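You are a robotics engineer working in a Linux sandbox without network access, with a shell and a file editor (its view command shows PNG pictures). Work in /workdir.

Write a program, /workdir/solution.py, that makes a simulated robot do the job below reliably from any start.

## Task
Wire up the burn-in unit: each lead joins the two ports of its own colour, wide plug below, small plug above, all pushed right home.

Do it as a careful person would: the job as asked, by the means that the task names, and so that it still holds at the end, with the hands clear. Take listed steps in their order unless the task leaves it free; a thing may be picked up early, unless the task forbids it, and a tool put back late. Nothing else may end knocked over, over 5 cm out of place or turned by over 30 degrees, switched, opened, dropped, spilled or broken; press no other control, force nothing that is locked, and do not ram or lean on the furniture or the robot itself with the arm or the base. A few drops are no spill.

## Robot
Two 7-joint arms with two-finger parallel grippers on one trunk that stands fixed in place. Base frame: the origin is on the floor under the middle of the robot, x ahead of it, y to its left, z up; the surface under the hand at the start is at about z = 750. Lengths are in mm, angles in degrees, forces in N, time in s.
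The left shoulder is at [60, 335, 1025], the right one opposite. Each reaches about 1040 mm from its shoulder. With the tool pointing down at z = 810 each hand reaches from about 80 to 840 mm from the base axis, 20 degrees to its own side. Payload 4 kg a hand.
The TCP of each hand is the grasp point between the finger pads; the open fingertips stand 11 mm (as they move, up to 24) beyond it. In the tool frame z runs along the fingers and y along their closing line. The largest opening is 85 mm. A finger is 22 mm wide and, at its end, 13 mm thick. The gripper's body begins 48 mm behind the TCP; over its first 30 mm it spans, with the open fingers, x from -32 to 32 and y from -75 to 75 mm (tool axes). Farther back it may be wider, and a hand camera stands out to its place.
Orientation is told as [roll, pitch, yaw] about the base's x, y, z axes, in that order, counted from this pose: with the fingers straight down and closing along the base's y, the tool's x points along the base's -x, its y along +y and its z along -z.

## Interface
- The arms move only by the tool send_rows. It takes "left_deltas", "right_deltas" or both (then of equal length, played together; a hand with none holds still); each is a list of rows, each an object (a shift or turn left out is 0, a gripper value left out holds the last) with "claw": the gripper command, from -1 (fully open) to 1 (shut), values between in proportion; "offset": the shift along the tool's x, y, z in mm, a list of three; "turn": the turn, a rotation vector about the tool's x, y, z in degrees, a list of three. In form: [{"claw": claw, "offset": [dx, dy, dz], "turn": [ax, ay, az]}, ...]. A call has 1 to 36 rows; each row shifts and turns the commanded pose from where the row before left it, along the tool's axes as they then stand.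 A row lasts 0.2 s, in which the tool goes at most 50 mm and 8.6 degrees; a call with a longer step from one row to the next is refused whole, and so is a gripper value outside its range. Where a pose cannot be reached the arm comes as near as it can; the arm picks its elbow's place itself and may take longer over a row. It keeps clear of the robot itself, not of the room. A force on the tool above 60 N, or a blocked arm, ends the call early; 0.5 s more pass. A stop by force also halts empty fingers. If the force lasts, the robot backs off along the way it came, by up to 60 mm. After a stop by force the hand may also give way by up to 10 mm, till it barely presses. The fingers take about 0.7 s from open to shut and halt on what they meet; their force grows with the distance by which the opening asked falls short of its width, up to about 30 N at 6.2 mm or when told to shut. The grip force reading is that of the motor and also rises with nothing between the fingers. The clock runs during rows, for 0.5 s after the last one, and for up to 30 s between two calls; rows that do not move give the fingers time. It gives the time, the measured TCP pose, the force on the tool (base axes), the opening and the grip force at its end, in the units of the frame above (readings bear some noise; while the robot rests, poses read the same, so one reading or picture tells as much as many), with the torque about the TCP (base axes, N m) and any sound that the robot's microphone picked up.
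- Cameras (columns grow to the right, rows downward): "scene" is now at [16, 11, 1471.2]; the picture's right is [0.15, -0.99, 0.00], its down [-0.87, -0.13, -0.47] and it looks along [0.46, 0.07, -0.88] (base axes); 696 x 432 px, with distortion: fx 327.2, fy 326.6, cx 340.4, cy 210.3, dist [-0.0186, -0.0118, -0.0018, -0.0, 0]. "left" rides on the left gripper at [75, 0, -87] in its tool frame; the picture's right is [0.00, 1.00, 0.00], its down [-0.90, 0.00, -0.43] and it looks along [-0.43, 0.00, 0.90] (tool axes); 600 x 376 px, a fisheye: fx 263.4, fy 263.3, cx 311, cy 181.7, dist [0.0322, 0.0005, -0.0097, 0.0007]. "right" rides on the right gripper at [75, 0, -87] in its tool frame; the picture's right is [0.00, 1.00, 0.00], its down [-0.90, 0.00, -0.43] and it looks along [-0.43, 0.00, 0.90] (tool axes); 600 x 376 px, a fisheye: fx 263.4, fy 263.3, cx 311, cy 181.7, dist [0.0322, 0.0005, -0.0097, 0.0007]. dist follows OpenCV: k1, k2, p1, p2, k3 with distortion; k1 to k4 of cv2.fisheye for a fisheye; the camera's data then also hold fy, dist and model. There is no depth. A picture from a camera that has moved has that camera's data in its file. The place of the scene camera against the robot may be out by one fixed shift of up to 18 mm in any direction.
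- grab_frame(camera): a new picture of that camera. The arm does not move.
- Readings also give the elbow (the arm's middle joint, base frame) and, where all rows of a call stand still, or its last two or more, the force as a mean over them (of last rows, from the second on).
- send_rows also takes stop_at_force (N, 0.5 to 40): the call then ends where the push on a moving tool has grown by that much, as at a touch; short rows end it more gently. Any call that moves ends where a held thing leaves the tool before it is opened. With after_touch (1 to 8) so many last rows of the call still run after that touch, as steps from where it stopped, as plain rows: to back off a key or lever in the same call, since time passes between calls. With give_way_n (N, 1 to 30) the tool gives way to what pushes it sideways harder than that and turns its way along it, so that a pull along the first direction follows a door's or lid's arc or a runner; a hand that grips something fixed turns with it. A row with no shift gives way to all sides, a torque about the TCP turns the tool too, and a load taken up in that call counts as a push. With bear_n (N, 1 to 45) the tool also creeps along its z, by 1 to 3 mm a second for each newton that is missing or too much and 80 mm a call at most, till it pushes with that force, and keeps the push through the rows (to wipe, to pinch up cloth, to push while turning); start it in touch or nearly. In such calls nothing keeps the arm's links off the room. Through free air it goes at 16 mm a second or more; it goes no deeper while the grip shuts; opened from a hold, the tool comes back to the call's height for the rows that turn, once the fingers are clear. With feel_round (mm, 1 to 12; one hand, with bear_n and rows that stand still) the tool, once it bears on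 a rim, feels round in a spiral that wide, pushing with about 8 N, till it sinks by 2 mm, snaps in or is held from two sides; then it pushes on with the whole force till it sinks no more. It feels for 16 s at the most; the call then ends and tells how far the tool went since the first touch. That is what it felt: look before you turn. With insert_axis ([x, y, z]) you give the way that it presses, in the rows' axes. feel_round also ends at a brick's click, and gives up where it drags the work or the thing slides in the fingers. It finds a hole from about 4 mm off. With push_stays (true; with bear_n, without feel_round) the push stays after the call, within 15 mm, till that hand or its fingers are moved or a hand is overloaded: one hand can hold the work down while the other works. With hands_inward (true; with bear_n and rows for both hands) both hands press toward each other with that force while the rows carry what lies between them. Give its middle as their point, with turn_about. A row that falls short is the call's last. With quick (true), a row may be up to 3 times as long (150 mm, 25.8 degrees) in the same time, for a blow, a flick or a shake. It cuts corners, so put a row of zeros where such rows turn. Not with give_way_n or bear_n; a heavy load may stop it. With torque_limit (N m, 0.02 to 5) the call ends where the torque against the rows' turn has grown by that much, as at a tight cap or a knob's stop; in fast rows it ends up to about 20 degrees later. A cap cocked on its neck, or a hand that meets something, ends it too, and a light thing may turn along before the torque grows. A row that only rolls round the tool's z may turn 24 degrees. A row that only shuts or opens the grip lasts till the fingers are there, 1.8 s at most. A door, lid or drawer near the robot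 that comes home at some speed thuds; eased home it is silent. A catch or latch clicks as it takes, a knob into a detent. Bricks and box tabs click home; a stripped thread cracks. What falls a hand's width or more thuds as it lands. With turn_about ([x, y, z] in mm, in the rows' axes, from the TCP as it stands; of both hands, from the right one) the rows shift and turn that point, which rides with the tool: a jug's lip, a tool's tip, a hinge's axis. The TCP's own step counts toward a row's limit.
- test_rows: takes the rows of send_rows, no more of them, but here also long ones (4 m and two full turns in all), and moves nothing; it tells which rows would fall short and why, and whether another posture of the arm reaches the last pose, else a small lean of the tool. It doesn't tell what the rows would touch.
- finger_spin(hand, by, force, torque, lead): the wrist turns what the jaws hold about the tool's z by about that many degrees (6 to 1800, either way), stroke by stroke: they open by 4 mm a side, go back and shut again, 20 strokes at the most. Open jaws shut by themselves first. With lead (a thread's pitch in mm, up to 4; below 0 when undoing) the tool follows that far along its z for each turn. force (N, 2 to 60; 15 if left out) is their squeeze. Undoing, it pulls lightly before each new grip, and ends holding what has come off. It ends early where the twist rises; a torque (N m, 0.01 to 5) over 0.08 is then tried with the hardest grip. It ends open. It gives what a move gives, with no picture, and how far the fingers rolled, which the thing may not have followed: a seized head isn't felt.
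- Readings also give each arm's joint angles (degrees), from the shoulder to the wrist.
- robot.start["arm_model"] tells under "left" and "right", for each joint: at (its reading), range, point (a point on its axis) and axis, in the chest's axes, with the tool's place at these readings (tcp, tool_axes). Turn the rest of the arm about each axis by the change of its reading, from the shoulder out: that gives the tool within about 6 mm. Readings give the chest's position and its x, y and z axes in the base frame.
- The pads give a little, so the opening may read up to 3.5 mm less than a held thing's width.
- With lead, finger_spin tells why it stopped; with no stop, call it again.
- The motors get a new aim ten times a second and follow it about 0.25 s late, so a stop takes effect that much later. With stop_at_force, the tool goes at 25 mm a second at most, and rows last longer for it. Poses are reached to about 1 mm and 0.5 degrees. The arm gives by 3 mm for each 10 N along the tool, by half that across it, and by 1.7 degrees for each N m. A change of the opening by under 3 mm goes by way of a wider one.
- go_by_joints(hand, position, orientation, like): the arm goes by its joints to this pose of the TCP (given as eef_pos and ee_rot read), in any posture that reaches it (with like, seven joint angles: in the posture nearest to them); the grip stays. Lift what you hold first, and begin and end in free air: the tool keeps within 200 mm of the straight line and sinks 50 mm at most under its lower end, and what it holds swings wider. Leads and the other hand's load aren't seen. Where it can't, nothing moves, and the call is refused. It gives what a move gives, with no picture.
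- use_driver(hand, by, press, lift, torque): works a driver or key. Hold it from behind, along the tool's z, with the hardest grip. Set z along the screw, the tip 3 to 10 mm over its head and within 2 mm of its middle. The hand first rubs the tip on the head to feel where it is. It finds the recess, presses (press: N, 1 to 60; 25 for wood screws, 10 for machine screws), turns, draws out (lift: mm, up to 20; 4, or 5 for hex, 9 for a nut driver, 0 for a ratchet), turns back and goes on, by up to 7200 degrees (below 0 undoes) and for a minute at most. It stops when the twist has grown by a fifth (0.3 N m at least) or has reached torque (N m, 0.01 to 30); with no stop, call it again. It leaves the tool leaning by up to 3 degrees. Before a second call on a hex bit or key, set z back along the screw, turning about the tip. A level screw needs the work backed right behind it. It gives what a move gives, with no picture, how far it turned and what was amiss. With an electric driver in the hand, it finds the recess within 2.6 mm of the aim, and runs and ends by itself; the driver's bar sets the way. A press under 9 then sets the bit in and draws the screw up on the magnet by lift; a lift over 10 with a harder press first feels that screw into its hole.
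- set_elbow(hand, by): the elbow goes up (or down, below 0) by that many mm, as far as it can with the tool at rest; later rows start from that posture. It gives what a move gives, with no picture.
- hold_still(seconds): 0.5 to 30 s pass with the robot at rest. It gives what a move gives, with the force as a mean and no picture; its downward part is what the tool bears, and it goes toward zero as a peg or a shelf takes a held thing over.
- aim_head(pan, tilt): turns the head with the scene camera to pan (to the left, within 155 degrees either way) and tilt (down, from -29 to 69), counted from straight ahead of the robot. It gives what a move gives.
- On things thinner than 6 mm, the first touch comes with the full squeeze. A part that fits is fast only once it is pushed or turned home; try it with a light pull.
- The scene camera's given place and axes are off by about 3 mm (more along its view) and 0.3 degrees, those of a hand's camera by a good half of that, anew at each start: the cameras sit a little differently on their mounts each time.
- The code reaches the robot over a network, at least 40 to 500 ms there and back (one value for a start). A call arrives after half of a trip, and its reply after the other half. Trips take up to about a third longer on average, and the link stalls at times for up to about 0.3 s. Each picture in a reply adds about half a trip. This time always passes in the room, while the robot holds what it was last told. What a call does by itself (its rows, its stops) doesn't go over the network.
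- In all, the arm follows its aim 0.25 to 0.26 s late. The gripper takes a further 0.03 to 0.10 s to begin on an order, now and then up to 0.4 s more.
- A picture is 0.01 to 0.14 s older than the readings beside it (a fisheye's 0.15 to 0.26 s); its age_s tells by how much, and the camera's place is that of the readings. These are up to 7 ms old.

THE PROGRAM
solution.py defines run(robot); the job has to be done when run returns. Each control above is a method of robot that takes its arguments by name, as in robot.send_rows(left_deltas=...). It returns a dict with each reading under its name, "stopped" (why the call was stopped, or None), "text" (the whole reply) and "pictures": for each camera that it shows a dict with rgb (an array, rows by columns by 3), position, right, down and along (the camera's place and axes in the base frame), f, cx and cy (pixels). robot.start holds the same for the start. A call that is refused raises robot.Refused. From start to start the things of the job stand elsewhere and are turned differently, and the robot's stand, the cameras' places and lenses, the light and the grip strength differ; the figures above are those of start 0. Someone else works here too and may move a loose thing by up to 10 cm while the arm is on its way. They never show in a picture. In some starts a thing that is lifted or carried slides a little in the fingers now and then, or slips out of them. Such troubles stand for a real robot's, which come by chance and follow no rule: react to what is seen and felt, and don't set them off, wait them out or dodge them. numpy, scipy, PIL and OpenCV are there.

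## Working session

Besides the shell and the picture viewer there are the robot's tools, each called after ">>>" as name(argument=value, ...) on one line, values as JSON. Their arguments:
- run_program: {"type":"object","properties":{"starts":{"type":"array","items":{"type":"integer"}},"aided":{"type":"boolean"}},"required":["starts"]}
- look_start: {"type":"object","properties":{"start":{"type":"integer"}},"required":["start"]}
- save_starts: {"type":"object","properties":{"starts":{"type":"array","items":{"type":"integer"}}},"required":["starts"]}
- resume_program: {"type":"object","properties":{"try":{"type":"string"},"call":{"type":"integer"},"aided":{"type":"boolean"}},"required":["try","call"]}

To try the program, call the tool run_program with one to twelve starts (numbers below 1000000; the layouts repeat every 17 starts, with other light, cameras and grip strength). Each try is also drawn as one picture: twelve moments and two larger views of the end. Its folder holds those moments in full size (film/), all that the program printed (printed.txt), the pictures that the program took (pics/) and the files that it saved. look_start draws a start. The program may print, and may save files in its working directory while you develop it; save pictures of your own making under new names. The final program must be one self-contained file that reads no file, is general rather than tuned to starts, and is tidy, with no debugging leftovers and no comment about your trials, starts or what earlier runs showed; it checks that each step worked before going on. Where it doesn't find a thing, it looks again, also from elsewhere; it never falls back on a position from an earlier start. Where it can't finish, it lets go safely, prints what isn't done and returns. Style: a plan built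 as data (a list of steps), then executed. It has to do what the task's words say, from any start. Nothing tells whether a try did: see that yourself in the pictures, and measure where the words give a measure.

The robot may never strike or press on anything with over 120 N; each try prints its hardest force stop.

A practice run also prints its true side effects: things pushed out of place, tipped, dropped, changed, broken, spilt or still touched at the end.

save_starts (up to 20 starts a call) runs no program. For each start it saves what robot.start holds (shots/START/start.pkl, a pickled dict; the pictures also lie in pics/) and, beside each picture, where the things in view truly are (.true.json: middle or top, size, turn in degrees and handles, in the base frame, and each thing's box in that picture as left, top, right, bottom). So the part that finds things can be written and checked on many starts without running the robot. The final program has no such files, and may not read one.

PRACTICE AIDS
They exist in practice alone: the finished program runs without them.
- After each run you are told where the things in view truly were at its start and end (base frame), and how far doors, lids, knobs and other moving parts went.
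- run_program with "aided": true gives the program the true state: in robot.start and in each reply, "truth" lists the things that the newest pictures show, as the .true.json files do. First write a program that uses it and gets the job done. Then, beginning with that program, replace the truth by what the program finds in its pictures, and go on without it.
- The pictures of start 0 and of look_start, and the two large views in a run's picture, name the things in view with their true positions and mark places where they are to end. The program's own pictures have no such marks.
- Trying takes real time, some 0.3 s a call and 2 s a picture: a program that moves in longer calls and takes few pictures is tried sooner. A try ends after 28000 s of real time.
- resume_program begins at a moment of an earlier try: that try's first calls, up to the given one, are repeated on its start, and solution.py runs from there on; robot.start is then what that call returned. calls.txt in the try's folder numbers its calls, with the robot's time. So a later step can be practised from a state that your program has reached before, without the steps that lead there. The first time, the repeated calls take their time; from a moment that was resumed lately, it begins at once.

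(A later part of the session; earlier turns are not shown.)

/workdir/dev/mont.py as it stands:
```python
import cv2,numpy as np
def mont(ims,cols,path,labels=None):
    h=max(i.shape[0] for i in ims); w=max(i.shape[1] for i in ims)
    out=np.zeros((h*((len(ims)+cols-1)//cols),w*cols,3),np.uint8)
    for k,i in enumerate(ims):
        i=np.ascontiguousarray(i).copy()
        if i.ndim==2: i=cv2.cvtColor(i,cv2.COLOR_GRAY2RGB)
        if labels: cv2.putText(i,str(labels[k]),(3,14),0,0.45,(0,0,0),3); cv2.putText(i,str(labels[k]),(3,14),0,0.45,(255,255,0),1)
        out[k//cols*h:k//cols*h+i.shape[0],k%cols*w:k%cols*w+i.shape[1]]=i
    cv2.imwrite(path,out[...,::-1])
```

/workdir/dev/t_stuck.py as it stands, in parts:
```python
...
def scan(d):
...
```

```bash
cd /workdir && ls runs/035_start1032 | head; cat runs/035_start1032/printed.txt | tail; head -5 runs/035_start1032/calls.txt; wc -l runs/035_start1032/calls.txt; grep -n -i -E "stop|force" runs/035_start1032/calls.txt | head -20; cat dev/t_stuck.py; cat dev/tl.py; cat dev/pp.py
```

```text
calls.txt
film
film.png
pics
printed.txt
solution.py
All leads are plugged in.
1 10.9 s go_by_joints
2 23.2 s go_by_joints
3 24.3 s aim_head
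4 25.4 s hold_still
5 25.4 s grab_frame
1703 runs/035_start1032/calls.txt
import sys,glob,json,os; sys.path.insert(0,'/workdir')
import numpy as np, cv2
from multiprocessing import Pool
exec(open('/workdir/dev/p1_head.py').read())
cv2.setNumThreads(1)
def load(f):
    j=json.load(open(f)); p={k:(np.array(v) if isinstance(v,list) else v) for k,v in j.items()}
    p['rgb']=cv2.imread(f[:-4]+'png')[...,::-1].copy(); return View(p)
def scan(d):
    out=[]
    for hand in ('left','right'):
        fs=sorted(glob.glob(d+'/pics/*_%s.json'%hand),key=lambda f:int(os.path.basename(f).split('_')[0]))[7:]
        C=[]
        for f in fs:
            v=load(f); C.append((os.path.basename(f)[:-5],v.centre,v.classes[150:235,215:405].copy()))
        for a,b,c in zip(C,C[1:],C[2:]):
            if min(np.linalg.norm(a[1]-b[1]),np.linalg.norm(b[1]-c[1]),np.linalg.norm(a[1]-c[1]))<40: continue
            same=np.where((a[2]==b[2])&(b[2]==c[2]),a[2],9)
            n=np.bincount(same.ravel(),minlength=10)[:6]
            if n.max()>25: out.append((c[0],NAMES[n.argmax()],int(n.max())))
    return d,out
if __name__=='__main__':
    ds=[d for r in sys.argv[1:] for d in sorted(glob.glob('/workdir/runs/%s*'%r)) if os.path.isdir(d+'/pics')]
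    with Pool(2) as P:
        for d,out in P.imap(scan,ds):
            if out: print(os.path.basename(d),len(out),out[:4],flush=True)
    print(len(ds),'tries')
"""tl.py RUN ux uy [from to]: time line of a try of the tidy build, from its calls and the places of its pictures"""
import json,glob,os,sys,numpy as np
d='runs/'+sys.argv[1]; u=np.array([float(sys.argv[2]),float(sys.argv[3]),750.])
lo,hi=(float(sys.argv[4]),float(sys.argv[5])) if len(sys.argv)>4 else (0,1e9)
calls=[l.split() for l in open(d+'/calls.txt')]
fs=[f for f in sorted(glob.glob(d+'/pics/*.json'),key=lambda f:int(os.path.basename(f).split('_')[0])) if not os.path.basename(f).startswith('000')]
k=0;t0=0;line=''
for c in calls:
    t=float(c[1]); dt=t-t0; t0=t
    if c[3]=='grab_frame':
        j=json.load(open(fs[k])); n=os.path.basename(fs[k])[:-5]; k+=1
        p=np.array(j['position'])-u+[75,0,-87]
        if lo<=t<=hi: print(line,'| %s %.0fs %s (%.0f,%.0f,%.0f)'%(c[0],t,n,*p))
        line=''
    else: line+=' '+{'send_rows':'','go_by_joints':'J','test_rows':'T'}.get(c[3],c[3])+'%.1f'%dt
"""pp.py RUN n n n : the program's pictures, upright, as a montage"""
import sys,glob,cv2; sys.path.insert(0,'dev')
from mont import *
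ims=[];labs=[]
for n in sys.argv[2:]:
    f=glob.glob('runs/%s/pics/%03d_*.png'%(sys.argv[1],int(n)))[0]
    im=cv2.imread(f)[...,::-1][:300,60:560][::-1,::-1].copy(); ims.append(im); labs.append(n)
mont(ims,min(3,len(ims)),'v/a.png',labs)
```

```bash
cd /workdir && cat -n dev/p4_grip.py; cat dev/p9_debug.py
```

```text
     1	
     2	
     3	# ---------------------------------------------------------------- the grips
     4	
     5	FINGER_LENGTH, FINGER_THICKNESS, TIP_BEYOND_TCP = 22.0, 13.0, 24.0
     6	HAND_POINTS = np.concatenate([  # fingers, knuckles, body and camera, in the tool frame
     7	    grid(xs, ys, zs).reshape(-1, 3) for xs, ys, zs in (
     8	        ([-11, 0, 11], [-26, -13, 13, 26], [24, 10, -5]), ([-16, 0, 16], [-50, -30, 30, 50], [-20, -35]),
     9	        ([-32, 0, 32], [-68, -35, 0, 35, 68], [-48, -65]), ([55, 80, 100], [-25, 0, 25], [-68, -90]))])
    10	
    11	
    12	@dataclass
    13	class Grip:
    14	    """The fingers come down at the landing, slide along the lead to the position and shut there."""
    15	    landing: np.ndarray
    16	    position: np.ndarray
    17	    axes: np.ndarray
    18	    opening: float
    19	    behind: float  # how far along the lead it is behind the plug's middle
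    20	    forward: float  # the heading of what it holds, towards that plug's tip
    21	    cost: float
    22	    for_plugging: bool = False
    23	
    24	    def facing(self, forward):
    25	        """The upright tool that gives what it holds this heading."""
    26	        return tool_pose(tool_yaw(self.axes) + forward - self.forward)
    27	
    28	    def leaning(self, angle):
    29	        """The same grip with the tool leaning along the lead, and a corner of the fingertips doing the work."""
    30	        axes = self.axes @ turn(0.0, angle)
    31	        corner = np.array([-np.sign(angle) * FINGER_LENGTH / 2, 0.0, TIP_BEYOND_TCP])
    32	        position = self.position + self.axes @ (corner * [0.3, 0.0, 1.0]) - axes @ corner
    33	        return Grip(position, position, axes, self.opening, self.behind, self.forward, self.cost + 0.5)
    34	
    35	
    36	@dataclass
    37	class Hold:
    38	    """A plug in the fingers, with the pose that the hand had when they shut."""
    39	    plug: Plug
    40	    grip: Grip
    41	    position: np.ndarray
    42	    axes: np.ndarray
    43	
    44	    @property
    45	    def tip(self):
    46	        """The plug's tip in the tool frame; the fingers have centred it."""
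    47	        reach = BODY[self.plug.kind][0] / 2 + SHELL[self.plug.kind][0]
    48	        return (self.plug.point([reach, 0.0, 0.0]) - self.position) @ self.axes * [1.0, 0.0, 1.0]
    49	
    50	    @property
    51	    def lean(self):
    52	        """The pitch of the tool that makes the plug level."""
    53	        forward = self.plug.axes[:, 0] @ self.axes
    54	        return -float(np.degrees(np.arctan2(forward[2], -forward[0])))
    55	
    56	    def pose(self, tip, yaw, roll=0.0):
    57	        """The hand's pose that brings the plug's tip to this point, level and with this heading."""
    58	        axes = turn(yaw, 0.0, roll) @ tool_pose(0.0, self.lean)
    59	        return tip - axes @ self.tip, axes
    60	
    61	    def edgewise(self, opening):
    62	        """Whether fingers at this opening hold the plug by its flat faces."""
    63	        return abs(opening - BODY[self.plug.kind][2]) < 1.5
    64	
    65	    def across(self, opening):
    66	        """Whether fingers at this opening hold the plug across its width, straight or aslant."""
    67	        _, width, height = BODY[self.plug.kind]
    68	        return width - 1.2 < opening < np.hypot(width, height) + 0.8
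    69	
    70	    def rolls(self, opening):
    71	        """The rolls of the hand that may set the plug straight, the likeliest first: aslant, it is wider."""
    72	        back = -20.0 if self.plug.roll > 0.0 else 20.0
    73	        return [0.0] if opening < BODY[self.plug.kind][1] + 0.9 else [back, -back]
    74	
    75	
    76	def near_cable(points, cable):
    77	    return np.linalg.norm(points[:, None, :2] - cable[:, :2], axis=2).min(1) < 4.6
    78	
    79	
    80	def plan_grips(chart, others, middle, frame, size, behind, slides):
    81	    """The ways to shut the fingers on a thing of this width and height, priced by what else they would meet."""
    82	    width, height = size
    83	    thin = height <= CABLE
    84	    near = others & (np.linalg.norm((chart.points - middle)[:, :2], axis=1) < 75.0)
    85	    u, v, level = ((chart.points[near] - middle) @ frame + [0.0, 0.0, height / 2]).T
    86	    v = np.abs(v)
    87	    bulky = chart.bulky[near] & (level > -2.0) & (level < 22.0)
    88	    lying = ~bulky & (level > -3.0) & (level < 5.0)
    89	    raised = ~bulky & (level >= 5.0)
    90	    dip = FINGER_LENGTH / 2 * abs(frame[2, 0])
    91	
    92	    def area(things, start, end, inner, outer):
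    93	        along = np.abs(u - (start + end) / 2) < abs(end - start) / 2 + FINGER_LENGTH / 2 + 1.0
    94	        return (things & along & (v >= inner) & (v <= outer)).sum() * CELL ** 2 / 100.0
    95	
    96	    grips = []
    97	    for opening in width + np.array([7.0, 13.0, 22.0]):
    98	        inner, outer = opening / 2 - 1.0, opening / 2 + FINGER_THICKNESS + 1.0
    99	        for slide in slides:
   100	            under = area(lying, slide, slide, 0.0 if thin else width / 2, outer)
   101	            cost = (0.012 * abs(opening - width - (13.0 if thin else 7.0))
   102	                    + (3.0 * under if thin else 0.3 * min(under, 1.0))
   103	                    + 0.5 * area(raised, slide, slide, inner, outer)
   104	                    + 0.15 * area(raised & (level > 40.0), slide, slide, outer, 50.0)
   105	                    + 6.0 * area(bulky, slide, slide, width / 2 + 1.0, outer)
   106	                    + 2.0 * area(raised & (level < 45.0), slide, slide, 0.0, inner))
   107	            if slide:
   108	                cost += (0.25 + 0.008 * abs(slide) + 0.1 * area(lying | raised, slide, 0.0, width / 2, outer)
   109	                         + 0.6 * area(bulky, slide, 0.0, width / 2 + 1.0, outer))
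   110	            tips = middle + (-6.0 if thin else 1.0 - height / 2) * frame[:, 2]
   111	            floor = 0.4 if thin else CABLE + 0.5 if under > 0.08 else 1.0
   112	            if tips[2] < TABLE_Z + dip + max(floor, 6.5):
   113	                tips[2] = TABLE_Z + dip + floor
   114	            position = tips + TIP_BEYOND_TCP * frame[:, 2]
   115	            landing = position + slide * frame[:, 0] if slide else position
   116	            grips += [Grip(landing, position, frame @ tool_pose(yaw), opening, behind,
   117	                           heading(frame[:, 0]), cost) for yaw in (0.0, 180.0)]
   118	    return grips
   119	
   120	
   121	def body_grips(chart, plug, cable):
   122	    """Grips on the plug's body. To plug it in, the camera is behind and the fingers take its rear;
   123	    if it stands on edge they take its front, and leave the rear to the other hand."""
   124	    length, width, height = BODY[plug.kind]
   125	    size = (height, width) if plug.on_edge else (width, height)
   126	    pitch = float(np.clip(plug.pitch, -35.0, 35.0)) if abs(plug.pitch) > 7.0 else 0.0
   127	    u, v, h = ((chart.points - plug.centre) @ turn(plug.yaw, plug.pitch)).T
   128	    own = chart.colours == NAMES.index(plug.colour)
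   129	    grey = (chart.colours >= NAMES.index("white")) & ((h < size[1] / 2 + 2.0) | chart.bulky)
   130	    on_plug = (np.abs(v) < size[0] / 2 + 3.0) & (u > -length / 2 - RELIEF_LENGTH) & (u < length / 2 + 12.0)
   131	    on_cable = (np.abs(v) < size[0] / 2 + 2.5) & near_cable(chart.points, cable[:14])
   132	    others = ~((on_plug | on_cable) & (own | grey))
   133	    slides = [0.0] if pitch else np.arange(-42.0, 42.1, 6.0)
   134	    leans = {pitch, min(pitch, max(pitch - 16.0, 0.0))}
   135	    grips = []
   136	    for (behind, price), lean in product(((4.0, 0.0), (9.0, 0.25), (13.0, 0.6), (-8.0, 0.0), (-14.0, 0.2)), leans):
   137	        middle, frame = plug.centre - behind * turn(plug.yaw, pitch)[:, 0], turn(plug.yaw, lean)
   138	        for grip in plan_grips(chart, others, middle, frame, size, behind, slides):
   139	            grip.for_plugging = grip.axes[:, 0] @ frame[:, 0] < 0 and (behind < -10.0 if plug.on_edge else behind > 0.0)
   140	            grip.cost += price + 0.2 * (lean != pitch)
   141	            grips.append(grip)
   142	    return grips
   143	
   144	
   145	def cable_grips(chart, plug, cable):
   146	    """Grips on the plug's cable, all along it."""
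   147	    grips = []
   148	    for k in range(4, len(cable) - 3, 2):
   149	        others = ~near_cable(chart.points, cable[max(k - 7, 0):k + 8])
   150	        frame = turn(heading(cable[k - 3] - cable[k + 3]))
   151	        behind = BODY[plug.kind][0] / 2 + k * STRIDE
   152	        grips += plan_grips(chart, others, cable[k - 2:k + 3].mean(0), frame, (CABLE, CABLE), behind, [0.0])
   153	    return grips
   154	
   155	
   156	def is_clear(grip, unit, seated):
   157	    """Whether the hand keeps off the unit, the plugs that sit in it and what lies beyond the leads' area."""
   158	    points = unit.local(np.concatenate([point + HAND_POINTS @ grip.axes.T for point in (grip.landing, grip.position)]))
   159	    x, y, z = points.T
   160	    if ((y < AREA_Y[0]) & (z < 40.0)).any():
   161	        return False
   162	    if any(((x > front - 3) & (z < top + 4) & (np.abs(y) < UNIT_HALF_WIDTH + 5)).any() for front, top in UNIT_TIERS):
   163	        return False
   164	    offsets = [points - unit.local(unit.port(*key)) + [17.0, 0.0, 0.0] for key in seated]
   165	    return not any(((np.abs(offset[:, :2]) < [20.0, 13.0]).all(1) & (offset[:, 2] < 11.0)).any() for offset in offsets)


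# ---- development logging (not part of the final program)
import time as _time, pickle as _pickle
_S = dict(clock=0.0, calls=0, n=0)
_M = None
def _f(v): return "(" + ",".join("%.1f" % x for x in np.ravel(v)) + ")"
def _i(v): return "(" + ",".join("%.0f" % x for x in np.ravel(v)) + ")"
def _log(*a):
    with open("log.txt", "a") as f: print("[%d %.0fs]" % (_S["calls"], _S["clock"]), *a, file=f)
def _wrap(cls, name, after):
    inner = getattr(cls, name)
    def outer(*a, **k):
        r = inner(*a, **k); after(r, *a, **k); return r
    setattr(cls, name, outer)
def _noted(r, self, reply, target=None):
    _S["clock"] = reply["clock"]; _S["reply"] = reply
    h = [l for l in reply["text"].splitlines() if l.startswith("heard")]
    _M.write("%d %.0f %s %s ypr %s miss %s F %s w %.1f %s %s\n" % (_S["calls"], _S["clock"], self.name[0], _f(self.position), _f(reply[self.name + "_ee_rot"][::-1]), _f(self.position - target[0]) if target else "-", _f(self.force), self.width, (reply["stopped"] or "")[:60], " ".join(h))); _M.flush()
    st = reply["stopped"] or ""
    if (h and h != ["heard: snap"]) or (st and (np.linalg.norm(self.force) > 32 or "grown" not in st and not h)): _log("    !", self.name[0], h, st[st.find(":") + 1:][:60].replace("the force on the tool changed by as much as was asked; the", ""), _i(_S["job"].unit.local(self.position)) if "job" in _S else "", _i(self.force))
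_wrap(Hand, "note", _noted)
def _pl(job, p): return "%s %s %s y%.0f p%.0f r%.0f" % (p.colour[:3], p.kind[0], _i(job.unit.local(p.centre)), p.yaw, p.pitch, p.roll) + (" sc%.2f" % p.score if p.score < 0.65 else "")
_wrap(Job, "survey_unit", lambda r, j: (_S.update(job=j), _log("unit", r, _f(j.unit.origin), "%.2f" % j.unit.yaw, "".join(c[0] for k in BODY for c in sorted(NAMES, key=lambda c: j.unit.slots.get((c, k), 0))))))
_wrap(Job, "order_leads", lambda r, j: _log("order", r, "row", j.row))
def _looked(r, j, hand, place, offsets):
    if len(offsets) == 3 and offsets is WIDE_VIEWS: _pickle.dump([(v.picture, hand.fix) for v in r], open('wide%04d.pkl' % _S['calls'], 'wb'))
    if len(offsets) < 3:
        for k, v in enumerate(r): _pickle.dump((v.picture, hand.fix, j.unit.origin, j.unit.yaw), open("%s%04d_%d.pkl" % ("ck" if len(offsets) == 2 else "sv", _S["calls"], k), "wb")); v.file = _S["calls"]
_wrap(Job, "look", _looked)
def _surveyed(r, j):
    t = " ".join(str(v.file) for v in r)
    if t != _S.get("t"): open("surveys.txt", "a").write("%.0f %s\n" % (_S["clock"], t))
    _S["t"] = t
_wrap(Job, "survey", _surveyed)
def _examined(r, j, hand, guess, offsets):
    _S["n"] += 1
    _pickle.dump(dict(views=[(v.picture, hand.fix) for v in r[0]], colour=guess.colour, point=guess.centre, unit=(j.unit.origin, j.unit.yaw, j.unit.slots), seated=set(j.seated), plugs=[vars(p) for p in r[1]]), open("ex%02d.pkl" % _S["n"], "wb"))
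    if not r[1]: _log("ex%d" % _S["n"], guess.colour, _i(j.unit.local(guess.centre)), "nothing")
_wrap(Job, "examine", _examined)
def _found(r, j, c, k=None):
    if r: r.plug.ex = _S["n"]
    else: _log("NOT FOUND", c, k)
_wrap(Job, "find_plug", _found)
def _tag(name):
    def tagged(r, *a):
        for m in r: m.what = name
    return tagged
for _n, _t in (("drag_moves", "drag"), ("lifting_moves", "LIFT"), ("stretching_moves", "STRETCH")): _wrap(Job, _n, _tag(_t))
def _mv(j, p, m):
    g = m.grip; w = getattr(m, "what", "plug"); w = "lay" if w == "LIFT" and m.ending == "plug in" else "HANDOVER" if m.ending == "hand across" else w
    t = "%s %s b%.0f" % (m.hand.name[0], w, g.behind)
    sl = (g.landing - g.position) @ turn(p.yaw)[:, 0]
    t += (" sl%.0f" % sl if abs(sl) > 1 else "") + (" z%.0f" % (g.position[2] - 774) if g.position[2] > 776 else "") + " c%.1f" % g.cost
    if m.spot is not None and w != "drag": t += " >%s h%.0f C%.1f" % (_i(j.unit.local(m.spot)[:2]), wrap(tool_yaw(m.route[-1][1]) - tool_yaw(g.axes) + g.forward), m.cost)
    return t
_wrap(Job, "choose", lambda r, j, p, ms, most=None: r is None and _log("ex%d" % _S["n"], _pl(j, p), "NO MOVE", len(ms), most or ""))
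def _picked(r, j, p, m):
    _log("ex%d" % getattr(p, "ex", 0), _pl(j, p), "|", _mv(j, p, m), "ok" if r else "FAIL", "w%.1f" % _S.get("w", -1)); _S.pop("w", 0)
_wrap(Job, "take_hold", _picked)
_wrap(Job, "carry", lambda r, j, h, *p, **k: r or _log("    SNAG", _i(j.unit.local(h.position)), _i(h.force), "w%.1f" % h.width))
_wrap(Job, "unplug", lambda r, j, c, k, **o: _log("    UNPLUG", c, k, r, "back in" if (c, k) in j.seated else "left out", "w%.1f" % _S.get("w", -1)))
_wrap(Hand, "set_opening", lambda r, h, o: o == 0 and _S.update(w=h.width))
def _sent(r, h, rows, target=None, **o):
    if "feel_round" in o or (o.get("stop_at_force") == PUSH or len(rows) > 15 and o.get("stop_at_force") == TOUCH and abs(np.linalg.norm(rows[0]["offset"]) - 2) < 0.15) and "snap" not in h.sounds:
        _log("    push" if "stop_at_force" in o else "    FEEL", _f(h.position - (target[0] - 34 * np.array([1, 0, 0]))) if target else _f(h.position), h.sounds, "w %.1f" % h.width, _i(h.force), "" if h.stopped else "unstopped")
_wrap(Hand, "send", _sent)
_wrap(Job, "push_home", lambda r, j, h, p, roll: (r and not roll) or _log("    PUSH", "ok" if r else "FAILED", "roll %.0f w %.1f" % (roll, h.width)))
_wrap(Job, "press_again", lambda r, j, h, p, o: _log("    PRESS AGAIN", p.colour, p.kind, o, r, "w%.1f" % _S.get("w", -1)))
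_wrap(Job, "shake_out", lambda r, j, c: _log("    SHAKE OUT", c, r))
_seat = measure_seat
def measure_seat(views, home):
    r = _seat(views, home); _S.setdefault("seats", []).append("%s-%s%s" % (home.colour[:3], home.kind[0], _f(r)))
    if len(_S["seats"]) == 4: _log("seats", *_S.pop("seats"))
    return r
_move = Hand.move
def _filmed(self, *poses, **k):
    """A head picture at the top of a lift."""
    high = [i for i, p in enumerate(poses) if p[0][2] > TABLE_Z + 380]
    if FILM and len(high) == 2 and len(poses) > high[1] + 1:
        if not _move(self, *poses[:high[1] + 1], **k): return False
        cv2.imwrite("hang%04d.png" % _S["calls"], self.robot.grab_frame(camera="scene")["pictures"]["scene"]["rgb"][..., ::-1])
        poses = poses[high[1] + 1:]
    return _move(self, *poses, **k)
Hand.move = _filmed
FILM = False
_run = run
class _Counting:
    def __init__(self, robot): self._r = robot
    def __getattr__(self, n):
        v = getattr(self._r, n)
        if n in ("start", "Refused"): return v
        def call(**k):
            _S["calls"] += 1
            if _S["clock"] > LIMIT: raise _Enough
            return v(**k)
        return call
def run(robot):
    global _M; _M = open('moves.txt', 'w')
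    try: _run(_Counting(robot))
    except _Enough: print("time limit; seated", len(_S["job"].seated))
class _Enough(Exception): pass
LIMIT = 4200
```

```bash
cd /workdir && timeout 300 python3 dev/t_stuck.py 035_start1032; python3 dev/tl.py 035_start1032 540 40 | awk 'NR>120 && NR<215' | cut -c1-200
```

```text
035_start1032 134 [('701_right', 'green', 40), ('703_right', 'green', 40), ('719_right', 'green', 39), ('721_right', 'green', 132)]
1 tries
 1.8 | 537 948s 591_left (-134,185,226)
 1.9 | 539 950s 593_left (-133,314,226)
 J6.1 T0.1 2.4 4.5 0.8 1.6 0.7 1.6 3.1 1.1 1.7 1.0 1.2 1.5 1.0 J6.5 J3.8 1.2 | 558 990s 612_right (-137,-205,225)
 1.9 | 560 992s 615_right (-136,-336,226)
 2.1 | 562 994s 617_right (-11,-223,135)
 1.4 | 564 996s 619_right (-12,-298,135)
 1.4 | 566 997s 621_right (-70,-261,135)
 3.3 | 568 1000s 623_right (-135,-75,226)
 J5.0 J4.4 1.2 | 572 1011s 627_left (-134,54,224)
 1.7 | 574 1013s 629_left (-134,185,227)
 1.9 | 576 1015s 631_left (-134,314,224)
 J6.3 T0.1 2.3 4.6 0.8 0.7 1.6 0.8 1.1 2.9 1.0 1.8 0.9 1.2 1.6 1.1 J6.6 J3.9 1.1 | 596 1055s 652_right (-137,-206,226)
 1.9 | 598 1057s 654_right (-137,-335,226)
 2.1 | 600 1059s 656_right (-14,-222,135)
 1.4 | 602 1061s 658_right (-14,-297,136)
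 1.4 | 604 1062s 660_right (-74,-259,134)
 T1.1 2.3 4.6 1.6 1.3 1.2 5.8 1.2 5.3 1.0 1.2 1.5 2.4 | 618 1093s 674_right (-137,-204,226)
 1.8 | 620 1095s 676_right (-25,-222,136)
 1.4 | 622 1096s 678_right (-24,-300,136)
 1.4 | 624 1098s 680_right (-85,-262,136)
 T1.1 2.3 4.6 0.8 0.7 1.4 0.8 1.1 4.9 1.0 5.4 1.0 1.2 1.5 2.4 | 640 1128s 697_right (-137,-204,225)
 1.9 | 642 1130s 699_right (-30,-224,135)
 1.4 | 644 1131s 701_right (-31,-300,135)
 1.4 | 646 1133s 703_right (-91,-261,135)
 T1.0 2.3 4.6 0.8 1.6 0.7 1.0 5.8 5.5 2.2 3.5 1.4 1.2 2.3 | 661 1167s 719_right (-138,-336,223)
 1.8 | 663 1168s 721_right (-137,-206,224)
 1.8 | 665 1170s 723_right (-136,-75,226)
 J5.0 J4.4 1.2 | 669 1181s 727_left (-135,56,225)
 1.8 | 671 1183s 729_left (-135,184,224)
 1.8 | 673 1185s 731_left (-134,315,224)
 J3.1 J3.7 1.6 | 677 1193s 735_right (-125,-170,134)
 1.4 | 679 1195s 737_right (-125,-246,136)
 1.4 | 681 1196s 739_right (-186,-208,136)
 T3.5 1.1 4.6 0.8 1.3 0.8 1.0 7.8 7.7 7.8 7.8 7.7 4.0 5.4 5.7 3.8 1.0 1.3 1.1 2.4 | 702 1273s 761_right (-138,-334,224)
 1.7 | 704 1275s 763_right (-161,-294,136)
 1.4 | 706 1276s 765_right (-161,-371,135)
 1.4 | 708 1278s 767_right (-220,-333,135)
 T1.0 3.3 4.6 1.9 1.1 1.2 5.8 7.7 7.8 1.4 2.1 0.8 0.8 0.7 3.7 1.5 1.2 0.9 J3.7 1.2 | 729 1330s 789_right (-137,-336,226)
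 1.8 | 731 1332s 791_right (-137,-205,226)
 1.8 | 733 1334s 793_right (-136,-76,224)
 J5.0 J4.2 1.2 | 737 1344s 797_left (-135,55,225)
 1.8 | 739 1346s 799_left (-134,185,225)
 1.8 | 741 1348s 801_left (-133,314,224)
 J4.3 1.6 | 744 1354s 804_left (-124,-32,135)
 1.4 | 746 1355s 806_left (-124,-108,135)
 1.4 | 748 1357s 808_left (-184,-71,135)
 T2.1 T0.0 1.4 4.6 1.3 0.8 1.0 7.7 7.8 7.8 7.7 7.8 7.8 6.7 2.8 4.6 0.8 3.9 0.9 1.2 1.2 2.5 | 771 1439s 832_left (-134,313,224)
 1.7 | 773 1441s 834_left (-71,345,135)
 1.5 | 775 1442s 836_left (-71,269,136)
 1.5 | 777 1444s 838_left (-132,307,135)
 T0.9 3.8 4.5 0.8 1.4 0.7 1.0 5.8 7.8 0.9 2.2 0.8 2.6 6.4 1.0 1.1 2.4 | 795 1488s 857_left (-134,314,224)
 1.8 | 797 1490s 859_left (-135,183,225)
 1.8 | 799 1492s 861_left (-134,54,225)
 J4.5 J4.9 1.1 | 803 1503s 865_right (-136,-76,225)
 1.8 | 805 1504s 867_right (-137,-206,226)
 1.7 | 807 1506s 869_right (-137,-335,226)
 J4.4 J2.1 1.5 | 811 1514s 873_left (-133,340,135)
 1.4 | 813 1516s 875_left (-135,266,135)
 1.4 | 815 1517s 877_left (-192,304,134)
 T2.9 1.5 4.6 0.8 0.7 1.6 0.8 1.1 7.8 7.8 7.7 7.8 7.8 7.7 7.8 1.8 2.9 4.6 0.8 3.6 1.0 1.1 1.2 1.0 J4.7 J4.8 1.2 | 843 1614s 907_right (-136,-75,226)
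 1.7 | 845 1616s 909_right (-194,-83,136)
 1.4 | 847 1618s 911_right (-194,-161,136)
 1.4 | 849 1619s 913_right (-254,-122,136)
 T1.1 4.0 4.5 0.8 1.7 0.8 1.1 1.4 1.0 J5.2 1.2 | 861 1642s 925_right (-137,-75,225)
 1.7 | 863 1644s 927_right (-196,-82,136)
 1.4 | 865 1645s 929_right (-195,-160,136)
 1.4 | 867 1647s 931_right (-256,-122,136)
 T1.1 3.8 4.5 0.8 1.2 1.3 1.0 J5.2 1.2 | 877 1667s 941_right (-136,-75,226)
 1.7 | 879 1669s 943_right (-195,-85,135)
 1.4 | 881 1670s 945_right (-194,-161,135)
 1.3 | 883 1672s 947_right (-254,-121,135)
 T1.4 4.0 4.9 0.7 1.2 1.4 0.9 J5.3 1.2 | 893 1693s 957_right (-136,-76,226)
 1.7 | 895 1694s 960_right (-194,-85,136)
 1.4 | 897 1696s 962_right (-195,-160,136)
 1.4 | 899 1697s 964_right (-255,-122,135)
 T1.4 4.0 4.6 0.7 1.2 1.4 0.9 J5.2 1.2 | 909 1718s 974_right (-136,-75,225)
 1.7 | 911 1720s 976_right (-195,-86,136)
 1.4 | 913 1721s 978_right (-194,-162,136)
 1.4 | 915 1723s 980_right (-256,-125,135)
 T1.0 3.9 4.7 0.7 1.2 1.4 1.1 J5.1 1.2 | 925 1743s 990_right (-137,-75,224)
 1.7 | 927 1745s 992_right (-194,-86,137)
 1.4 | 929 1746s 994_right (-195,-161,136)
 1.4 | 931 1748s 996_right (-253,-124,136)
 T1.1 3.9 4.7 0.7 1.2 1.4 0.9 J5.3 1.1 | 941 1768s 1006_right (-137,-76,226)
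 1.7 | 943 1770s 1008_right (-193,-86,136)
 1.4 | 945 1772s 1010_right (-193,-163,134)
 1.4 | 947 1773s 1012_right (-253,-124,135)
 T1.1 3.7 4.8 0.8 1.1 1.4 1.0 J6.6 1.2 | 957 1795s 1023_right (-136,-335,226)
 1.8 | 959 1797s 1025_right (-137,-204,225)
 1.8 | 961 1798s 1027_right (-138,-75,225)
 J5.0 J4.4 1.1 | 965 1809s 1031_left (-134,54,224)
 1.8 | 967 1811s 1033_left (-135,184,225)
 1.8 | 969 1813s 1035_left (-134,314,226)
 T1.1 2.4 4.8 1.6 1.1 2.2 0.8 7.7 7.8 7.8 7.7 7.8 7.8 6.9 4.6 0.8 3.6 1.0 1.2 1.1 1.0 J4.5 J4.9 1.1 | 994 1904s 1061_right (-136,-76,226)
```

```bash
cd /workdir && python3 dev/pp.py 035_start1032 656 674 676 697 699 703 719 721 723 735 763 789 && python3 -c "
import cv2; im=cv2.imread('/workdir/v/a.png'); print(im.shape)"
```

```text
(1200, 1500, 3)
```

View /workdir/v/a.png

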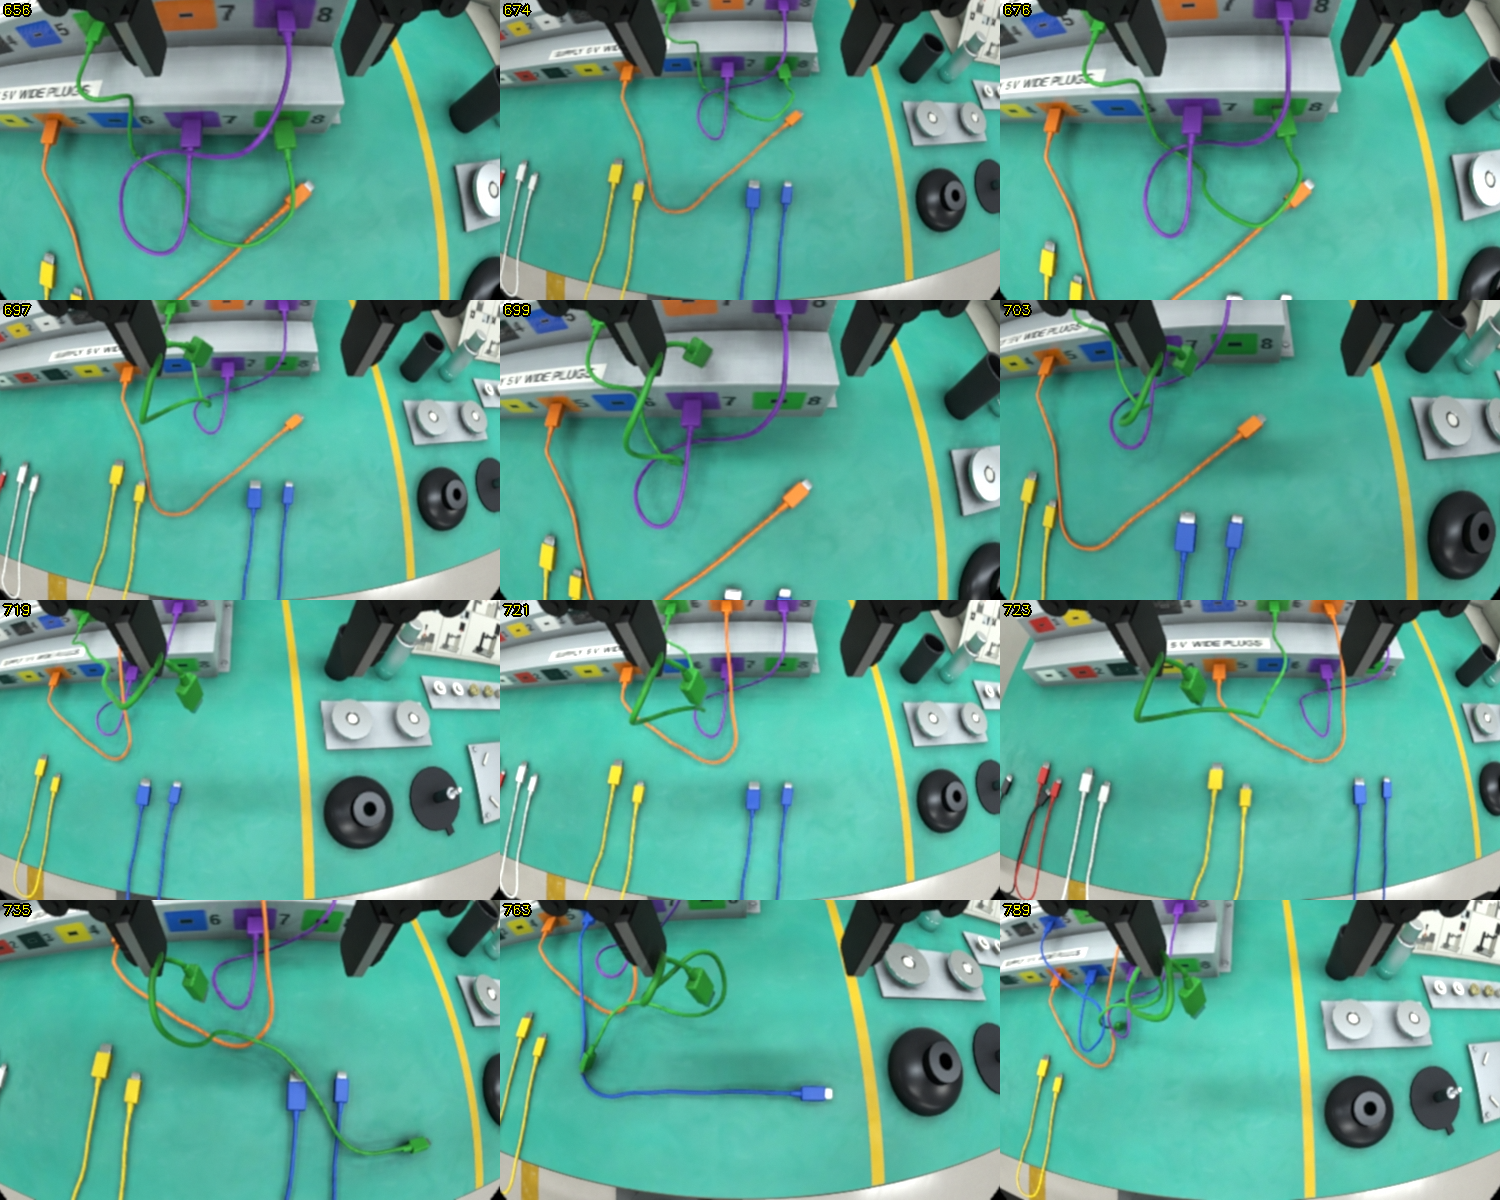

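```bash
cd /workdir && cat > /tmp/s.py <<'E'
import sys; sys.argv=['x']; sys.path.insert(0,'dev')
import t_stuck
d,out=t_stuck.scan('/workdir/runs/035_start1032')
print([o[0].split('_')[0] for o in out])
E
timeout 300 python3 /tmp/s.py; python3 dev/tl.py 035_start1032 540 40 1900 5000 | cut -c1-190 | awk '{ if (length($0)>48) print }'
```

```text
['701', '703', '719', '721', '723', '735', '737', '739', '761', '763', '765', '767', '789', '791', '793', '869', '907', '909', '911', '913', '925', '927', '929', '931', '941', '943', '945', '947', '957', '960', '962', '964', '974', '976', '978', '980', '990', '992', '994', '996', '1006', '1008', '1010', '1012', '1023', '1025', '1027', '1099', '1164', '1166', '1168', '1204', '1233', '1235', '1253', '1255', '1297', '1299', '1301', '1303', '1305', '1307', '1313', '1317', '1319', '1321', '1323', '1325', '1340', '1342', '1352', '1354', '1356', '1358', '1368', '1372', '1374', '1376', '1380', '1382', '1384', '1386', '1399', '1401', '1403', '1415', '1419', '1421', '1423', '1425', '1427', '1429', '1431', '1433', '1435', '1437', '1440', '1442', '1444', '1460', '1462', '1464', '1466', '1468', '1481', '1483', '1485', '1497', '1499', '1501', '1507', '1513', '1519', '1521', '1523', '1525', '1527', '1529', '1531', '1533', '1537', '1539', '1541', '1543', '1558', '1560', '1562', '1564', '1566', '1568', '1570', '1572', '1574', '1585']
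 T1.1 2.4 4.8 1.6 1.1 2.2 0.8 7.7 7.8 7.8 7.7 7.8 7.8 6.9 4.6 0.8 3.6 1.0 1.2 1.1 1.0 J4.5 J4.9 1.1 | 994 1904s 1061_right (-136,-76,226)
 J4.9 J5.4 1.5 | 998 1916s 1065_left (-163,-7,134)
 T1.0 4.2 4.6 1.6 0.7 1.2 5.8 7.7 3.0 2.2 3.5 1.0 1.1 1.0 J3.6 1.1 | 1019 1962s 1086_left (-133,314,224)
 J4.6 J4.8 1.2 | 1027 1977s 1094_right (-136,-76,226)
 J4.0 J3.8 1.6 | 1035 1990s 1103_left (-119,147,135)
 T1.5 1.6 4.5 1.4 1.6 1.1 7.8 7.8 7.7 7.8 7.8 4.1 2.6 4.6 3.7 1.0 1.2 1.1 2.4 | 1066 2071s 1134_left (-133,53,224)
 T0.9 3.7 4.6 1.4 0.7 1.0 5.8 7.7 3.4 2.2 3.2 1.4 1.2 2.5 | 1087 2116s 1156_left (-136,314,221)
 J4.6 J4.8 1.1 | 1095 2130s 1164_right (-136,-76,226)
 J4.0 J2.8 1.7 | 1103 2142s 1172_left (-109,258,134)
 T2.2 1.4 4.5 0.8 0.8 0.8 1.5 0.8 1.2 7.7 7.8 7.7 7.8 7.8 7.8 2.5 2.4 5.8 3.5 1.4 1.3 1.2 1.1 J4.2 J4.8 1.2 | 1134 2235s 1204_right (-136,-76,225)
 J4.9 J5.3 1.5 | 1138 2247s 1208_left (-160,2,134)
 T1.0 3.5 4.6 0.8 0.7 1.4 0.8 1.1 5.8 7.8 7.7 2.2 0.8 3.3 1.0 1.1 1.1 J3.7 J4.0 1.8 | 1163 2304s 1233_right (63,-246,160)
 1.8 4.8 0.7 0.8 1.6 1.1 1.2 1.2 1.2 0.9 1.6 | 1177 2323s 1248_right (64,-246,160)
 1.8 4.8 1.5 1.0 2.1 2.2 1.2 1.2 0.9 1.4 2.4 0.7 1.6 1.0 1.1 1.2 1.0 1.1 | 1203 2356s 1274_right (64,-106,160)
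 1.1 J5.6 J4.5 1.8 | 1210 2371s 1281_left (64,35,160)
 J4.5 J4.8 1.2 | 1226 2392s 1297_right (-137,-76,226)
 1.2 J3.9 J4.6 1.3 | 1259 2428s 1330_left (-104,89,201)
 0.8 J4.3 J4.9 1.4 | 1264 2440s 1336_right (-107,-41,200)
 1.1 J5.2 J3.5 1.3 | 1275 2456s 1347_left (-105,220,199)
 0.8 J3.2 J3.8 1.3 | 1280 2465s 1352_right (-107,-171,200)
 1.5 J3.2 J2.4 1.4 | 1291 2478s 1363_left (-105,351,199)
 0.9 J2.3 J2.8 1.3 | 1296 2486s 1368_right (-108,-301,200)
 T2.0 T0.1 1.2 3.7 0.8 1.6 0.8 1.1 1.0 1.2 1.3 1.8 | 1327 2520s 1399_right (-138,-334,225)
 J5.0 J4.4 1.2 | 1335 2534s 1407_left (-135,55,225)
 J2.8 J3.8 1.5 | 1343 2546s 1415_right (-40,-198,136)
 1.1 J5.5 J4.3 1.4 | 1376 2584s 1449_left (-106,90,200)
 0.8 J2.3 J4.7 1.6 | 1385 2597s 1458_right (-26,-63,136)
 T2.0 1.4 4.5 0.8 1.6 1.4 1.1 1.1 1.0 1.2 1.5 2.0 | 1408 2625s 1481_right (-137,-335,226)
 J4.6 J4.4 1.2 | 1416 2639s 1489_left (-136,55,224)
 J2.7 J3.4 1.6 | 1424 2650s 1497_right (-52,-199,135)
 1.1 J5.2 J4.4 1.4 | 1475 2704s 1549_left (-105,89,200)
 0.8 J2.3 J4.9 1.6 | 1484 2718s 1558_right (-74,-37,136)
 T2.1 3.0 4.3 1.8 0.7 1.3 1.4 1.0 J6.1 1.1 | 1511 2754s 1585_right (-136,-337,226)
 J5.1 J4.4 1.1 | 1519 2768s 1593_left (-135,55,224)
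 J2.4 J4.9 1.6 | 1527 2781s 1601_right (-49,-42,135)
 1.0 J4.1 J4.4 1.4 | 1552 2809s 1626_left (-105,90,200)
 0.8 J4.2 J2.9 1.3 | 1557 2818s 1631_right (-107,-302,201)
 0.8 J3.2 J3.4 1.4 | 1562 2827s 1636_left (-105,220,199)
 0.8 J2.3 J4.8 1.5 | 1569 2839s 1643_right (-90,-46,135)
 T2.4 T0.1 2.8 4.5 0.8 0.8 1.5 2.2 1.0 7.7 7.8 7.8 7.7 7.8 7.8 1.1 4.8 2.2 0.7 0.8 0.8 1.9 17.2 1.4 1.5 1.8 2.3 2.1 17.2 1.3 2.0 7.8 5.3 1.4 1.2 1.6 0.9 J5.4 1.2 | 1619 2993s 1694_right (-13
 J5.1 J4.4 1.1 | 1627 3008s 1703_left (-134,56,224)
 J2.2 J3.7 1.6 | 1635 3019s 1711_right (-143,-166,134)
 T2.0 3.8 4.4 0.8 1.3 0.8 1.2 7.7 7.8 7.8 7.7 7.8 7.6 3.5 5.8 3.9 0.9 1.2 1.2 2.2 | 1660 3101s 1736_right (-137,-76,226)
 T0.9 2.4 4.6 0.7 1.4 1.6 1.2 5.7 7.8 2.1 0.8 3.4 1.0 1.1 0.8 1.8 | 1683 3143s 1759_right (64,-246,160)
 1.2 J5.6 J4.3 1.8 | 1695 3162s 1772_left (65,34,160)
```

```bash
cd /workdir && for d in runs/03[1-4]_*; do [ -f $d/log.txt ] && n=$(grep -c SNAG $d/log.txt) && echo "== $d $n" && grep -B1 -A2 SNAG $d/log.txt | cut -c1-150; done 2>/dev/null | head -150
```

```text
== runs/032_start92 1
[795 1817s]     ! l ['heard: thud']  the held thing left the tool; the commanded pose is now the (-144,134,279) (0,-0,0)
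[795 1817s]     SNAG (-144,134,279) (0,-0,0) w0.0
[826 1874s] ex27 whi w (-122,123,6) y-7 p9 r-2 | l lay b4 z2 c0.0 >(-195,-0) h60 C0.0 ok w16.0
[856 1964s] ex28 whi s (-187,-15,3) y-107 p0 r0 | l plug b4 c0.3 ok w12.3
== runs/032_start94 1
[478 832s]     ! r ['heard: thud']  the held thing left the tool; the commanded pose is now the (-172,50,146) (0,-0,0)
[478 832s]     SNAG (-172,50,146) (0,-0,0) w0.0
[512 887s] ex18 ora w (-167,47,7) y-4 p7 r-2 | r lay b4 sl12 c0.5 >(-135,-315) h80 C0.5 ok w15.8
[541 979s] ex19 ora s (-124,-301,6) y-68 p5 r-3 | r plug b4 c0.0 ok w12.4
== runs/032_start99 5
[1079 2436s]     ! l []    (-145,147,409) (2,-2,-6)
[1079 2436s]     SNAG (-145,147,409) (2,-2,-6) w12.4
[1085 2460s]     UNPLUG black small True left out w12.7
[1105 2489s] ex34 black (-291,-70,5) nothing
--
[1274 2784s]     ! l []  the held thing left the tool; the commanded pose is now the (-84,30,344) (1,0,-1)
[1274 2784s]     SNAG (-84,30,344) (1,0,-1) w12.2
[1321 2870s] ex47 bla s (-89,21,7) y25 p1 r2 sc0.52 | l lay b4 z4 c0.2 >(-210,210) h-60 C1.3 ok w12.9
[1323 2885s]     ! l []    (-95,18,354) (0,1,-4)
[1323 2885s]     SNAG (-95,18,354) (0,1,-4) w12.9
[1349 2936s] ex48 black (-292,-72,5) nothing
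[1359 2953s] ex49 black (-290,-212,5) nothing
--
[1508 3198s]     ! l []    (-47,71,182) (2,2,-2)
[1508 3198s]     SNAG (-47,71,182) (2,2,-2) w15.9
[1513 3211s]     UNPLUG black wide True left out w15.9
[1536 3246s] ex56 black (-291,-210,5) nothing
--
[1560 3297s]     ! r []    (-80,105,190) (2,0,-1)
[1560 3297s]     SNAG (-80,105,190) (2,0,-1) w16.1
[1562 3306s]     ! r []    (-77,105,28) (-1,0,3)
[1595 3359s] ex60 black (-291,36,5) nothing
== runs/033_start89 1
[105 1753s]     ! r []    (-121,-123,146) (2,-1,-2)
[105 1753s]     SNAG (-121,-123,146) (2,-1,-2) w16.5
[143 1822s] ex5 pur w (-110,-120,4) y10 p-0 r0 | r lay b9 z4 c1.3 >(-210,45) h-60 C1.3 FAIL w0.0
[172 1873s]     ! r []    (-117,-124,31) (-1,-0,1)
== runs/034_start101 3
[400 828s]     ! r []  the held thing left the tool; the commanded pose is now the (-120,115,60) (-0,0,-0)
[400 828s]     SNAG (-120,115,60) (-0,0,-0) w0.2
[434 897s] ex13 pur w (-119,116,5) y91 p8 r2 | r lay b4 z2 c0.0 >(-195,-300) h60 C0.3 ok w15.8
[464 1003s] ex14 pur s (-206,-317,5) y-91 p3 r-3 | r plug b4 c0.0 ok w12.4
--
[850 2019s]     ! l []    (-60,165,181) (3,0,-3)
[850 2019s]     SNAG (-60,165,181) (3,0,-3) w15.9
[885 2090s] ex28 whi w (-71,162,4) y-23 p0 r0 | l lay b4 c0.4 >(-210,30) h60 C0.4 ok w16.1
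[886 2098s]     ! l []    (-79,167,187) (3,0,-2)
[886 2098s]     SNAG (-79,167,187) (3,0,-2) w16.1
[926 2183s] ex29 whi w (-71,162,4) y-29 p0 r0 | r lay b4 sl36 c0.9 >(-195,15) h70 C0.9 ok w15.9
[927 2191s]     ! r ['heard: pop']  (-79,167,192) (1,-0,-1)
== runs/034_start116 3
[562 1130s]     ! r []    (-242,-82,25) (-0,0,1)
[562 1130s]     SNAG (-242,-82,25) (-0,0,1) w1.6
[612 1216s] ex19 ora w (-194,49,4) y23 p-0 r0 | r lay b13 sl-30 c2.4 >(-150,-315) h70 C2.4 ok w16.7
[639 1303s] ex22 ora s (-94,-101,5) y-108 p4 r-80 NO MOVE 1 1.7
--
[657 1347s]     ! l []    (-75,-62,86) (3,1,-3)
[657 1347s]     SNAG (-75,-62,86) (3,1,-3) w1.7
[688 1405s] ex23 orange (-136,-119,5) nothing
[706 1442s] ex24 ora s (-69,-51,30) y-158 p11 r89 | l HANDOVER b-14 z22 c1.3 ok w2.0
--
[883 1789s]     ! r []    (-78,-51,80) (2,1,-2)
[883 1789s]     SNAG (-78,-51,80) (2,1,-2) w2.0
[914 1843s] ex30 orange (-7,-41,5) nothing
[920 1850s] ex31 orange (-95,-108,5) nothing
```

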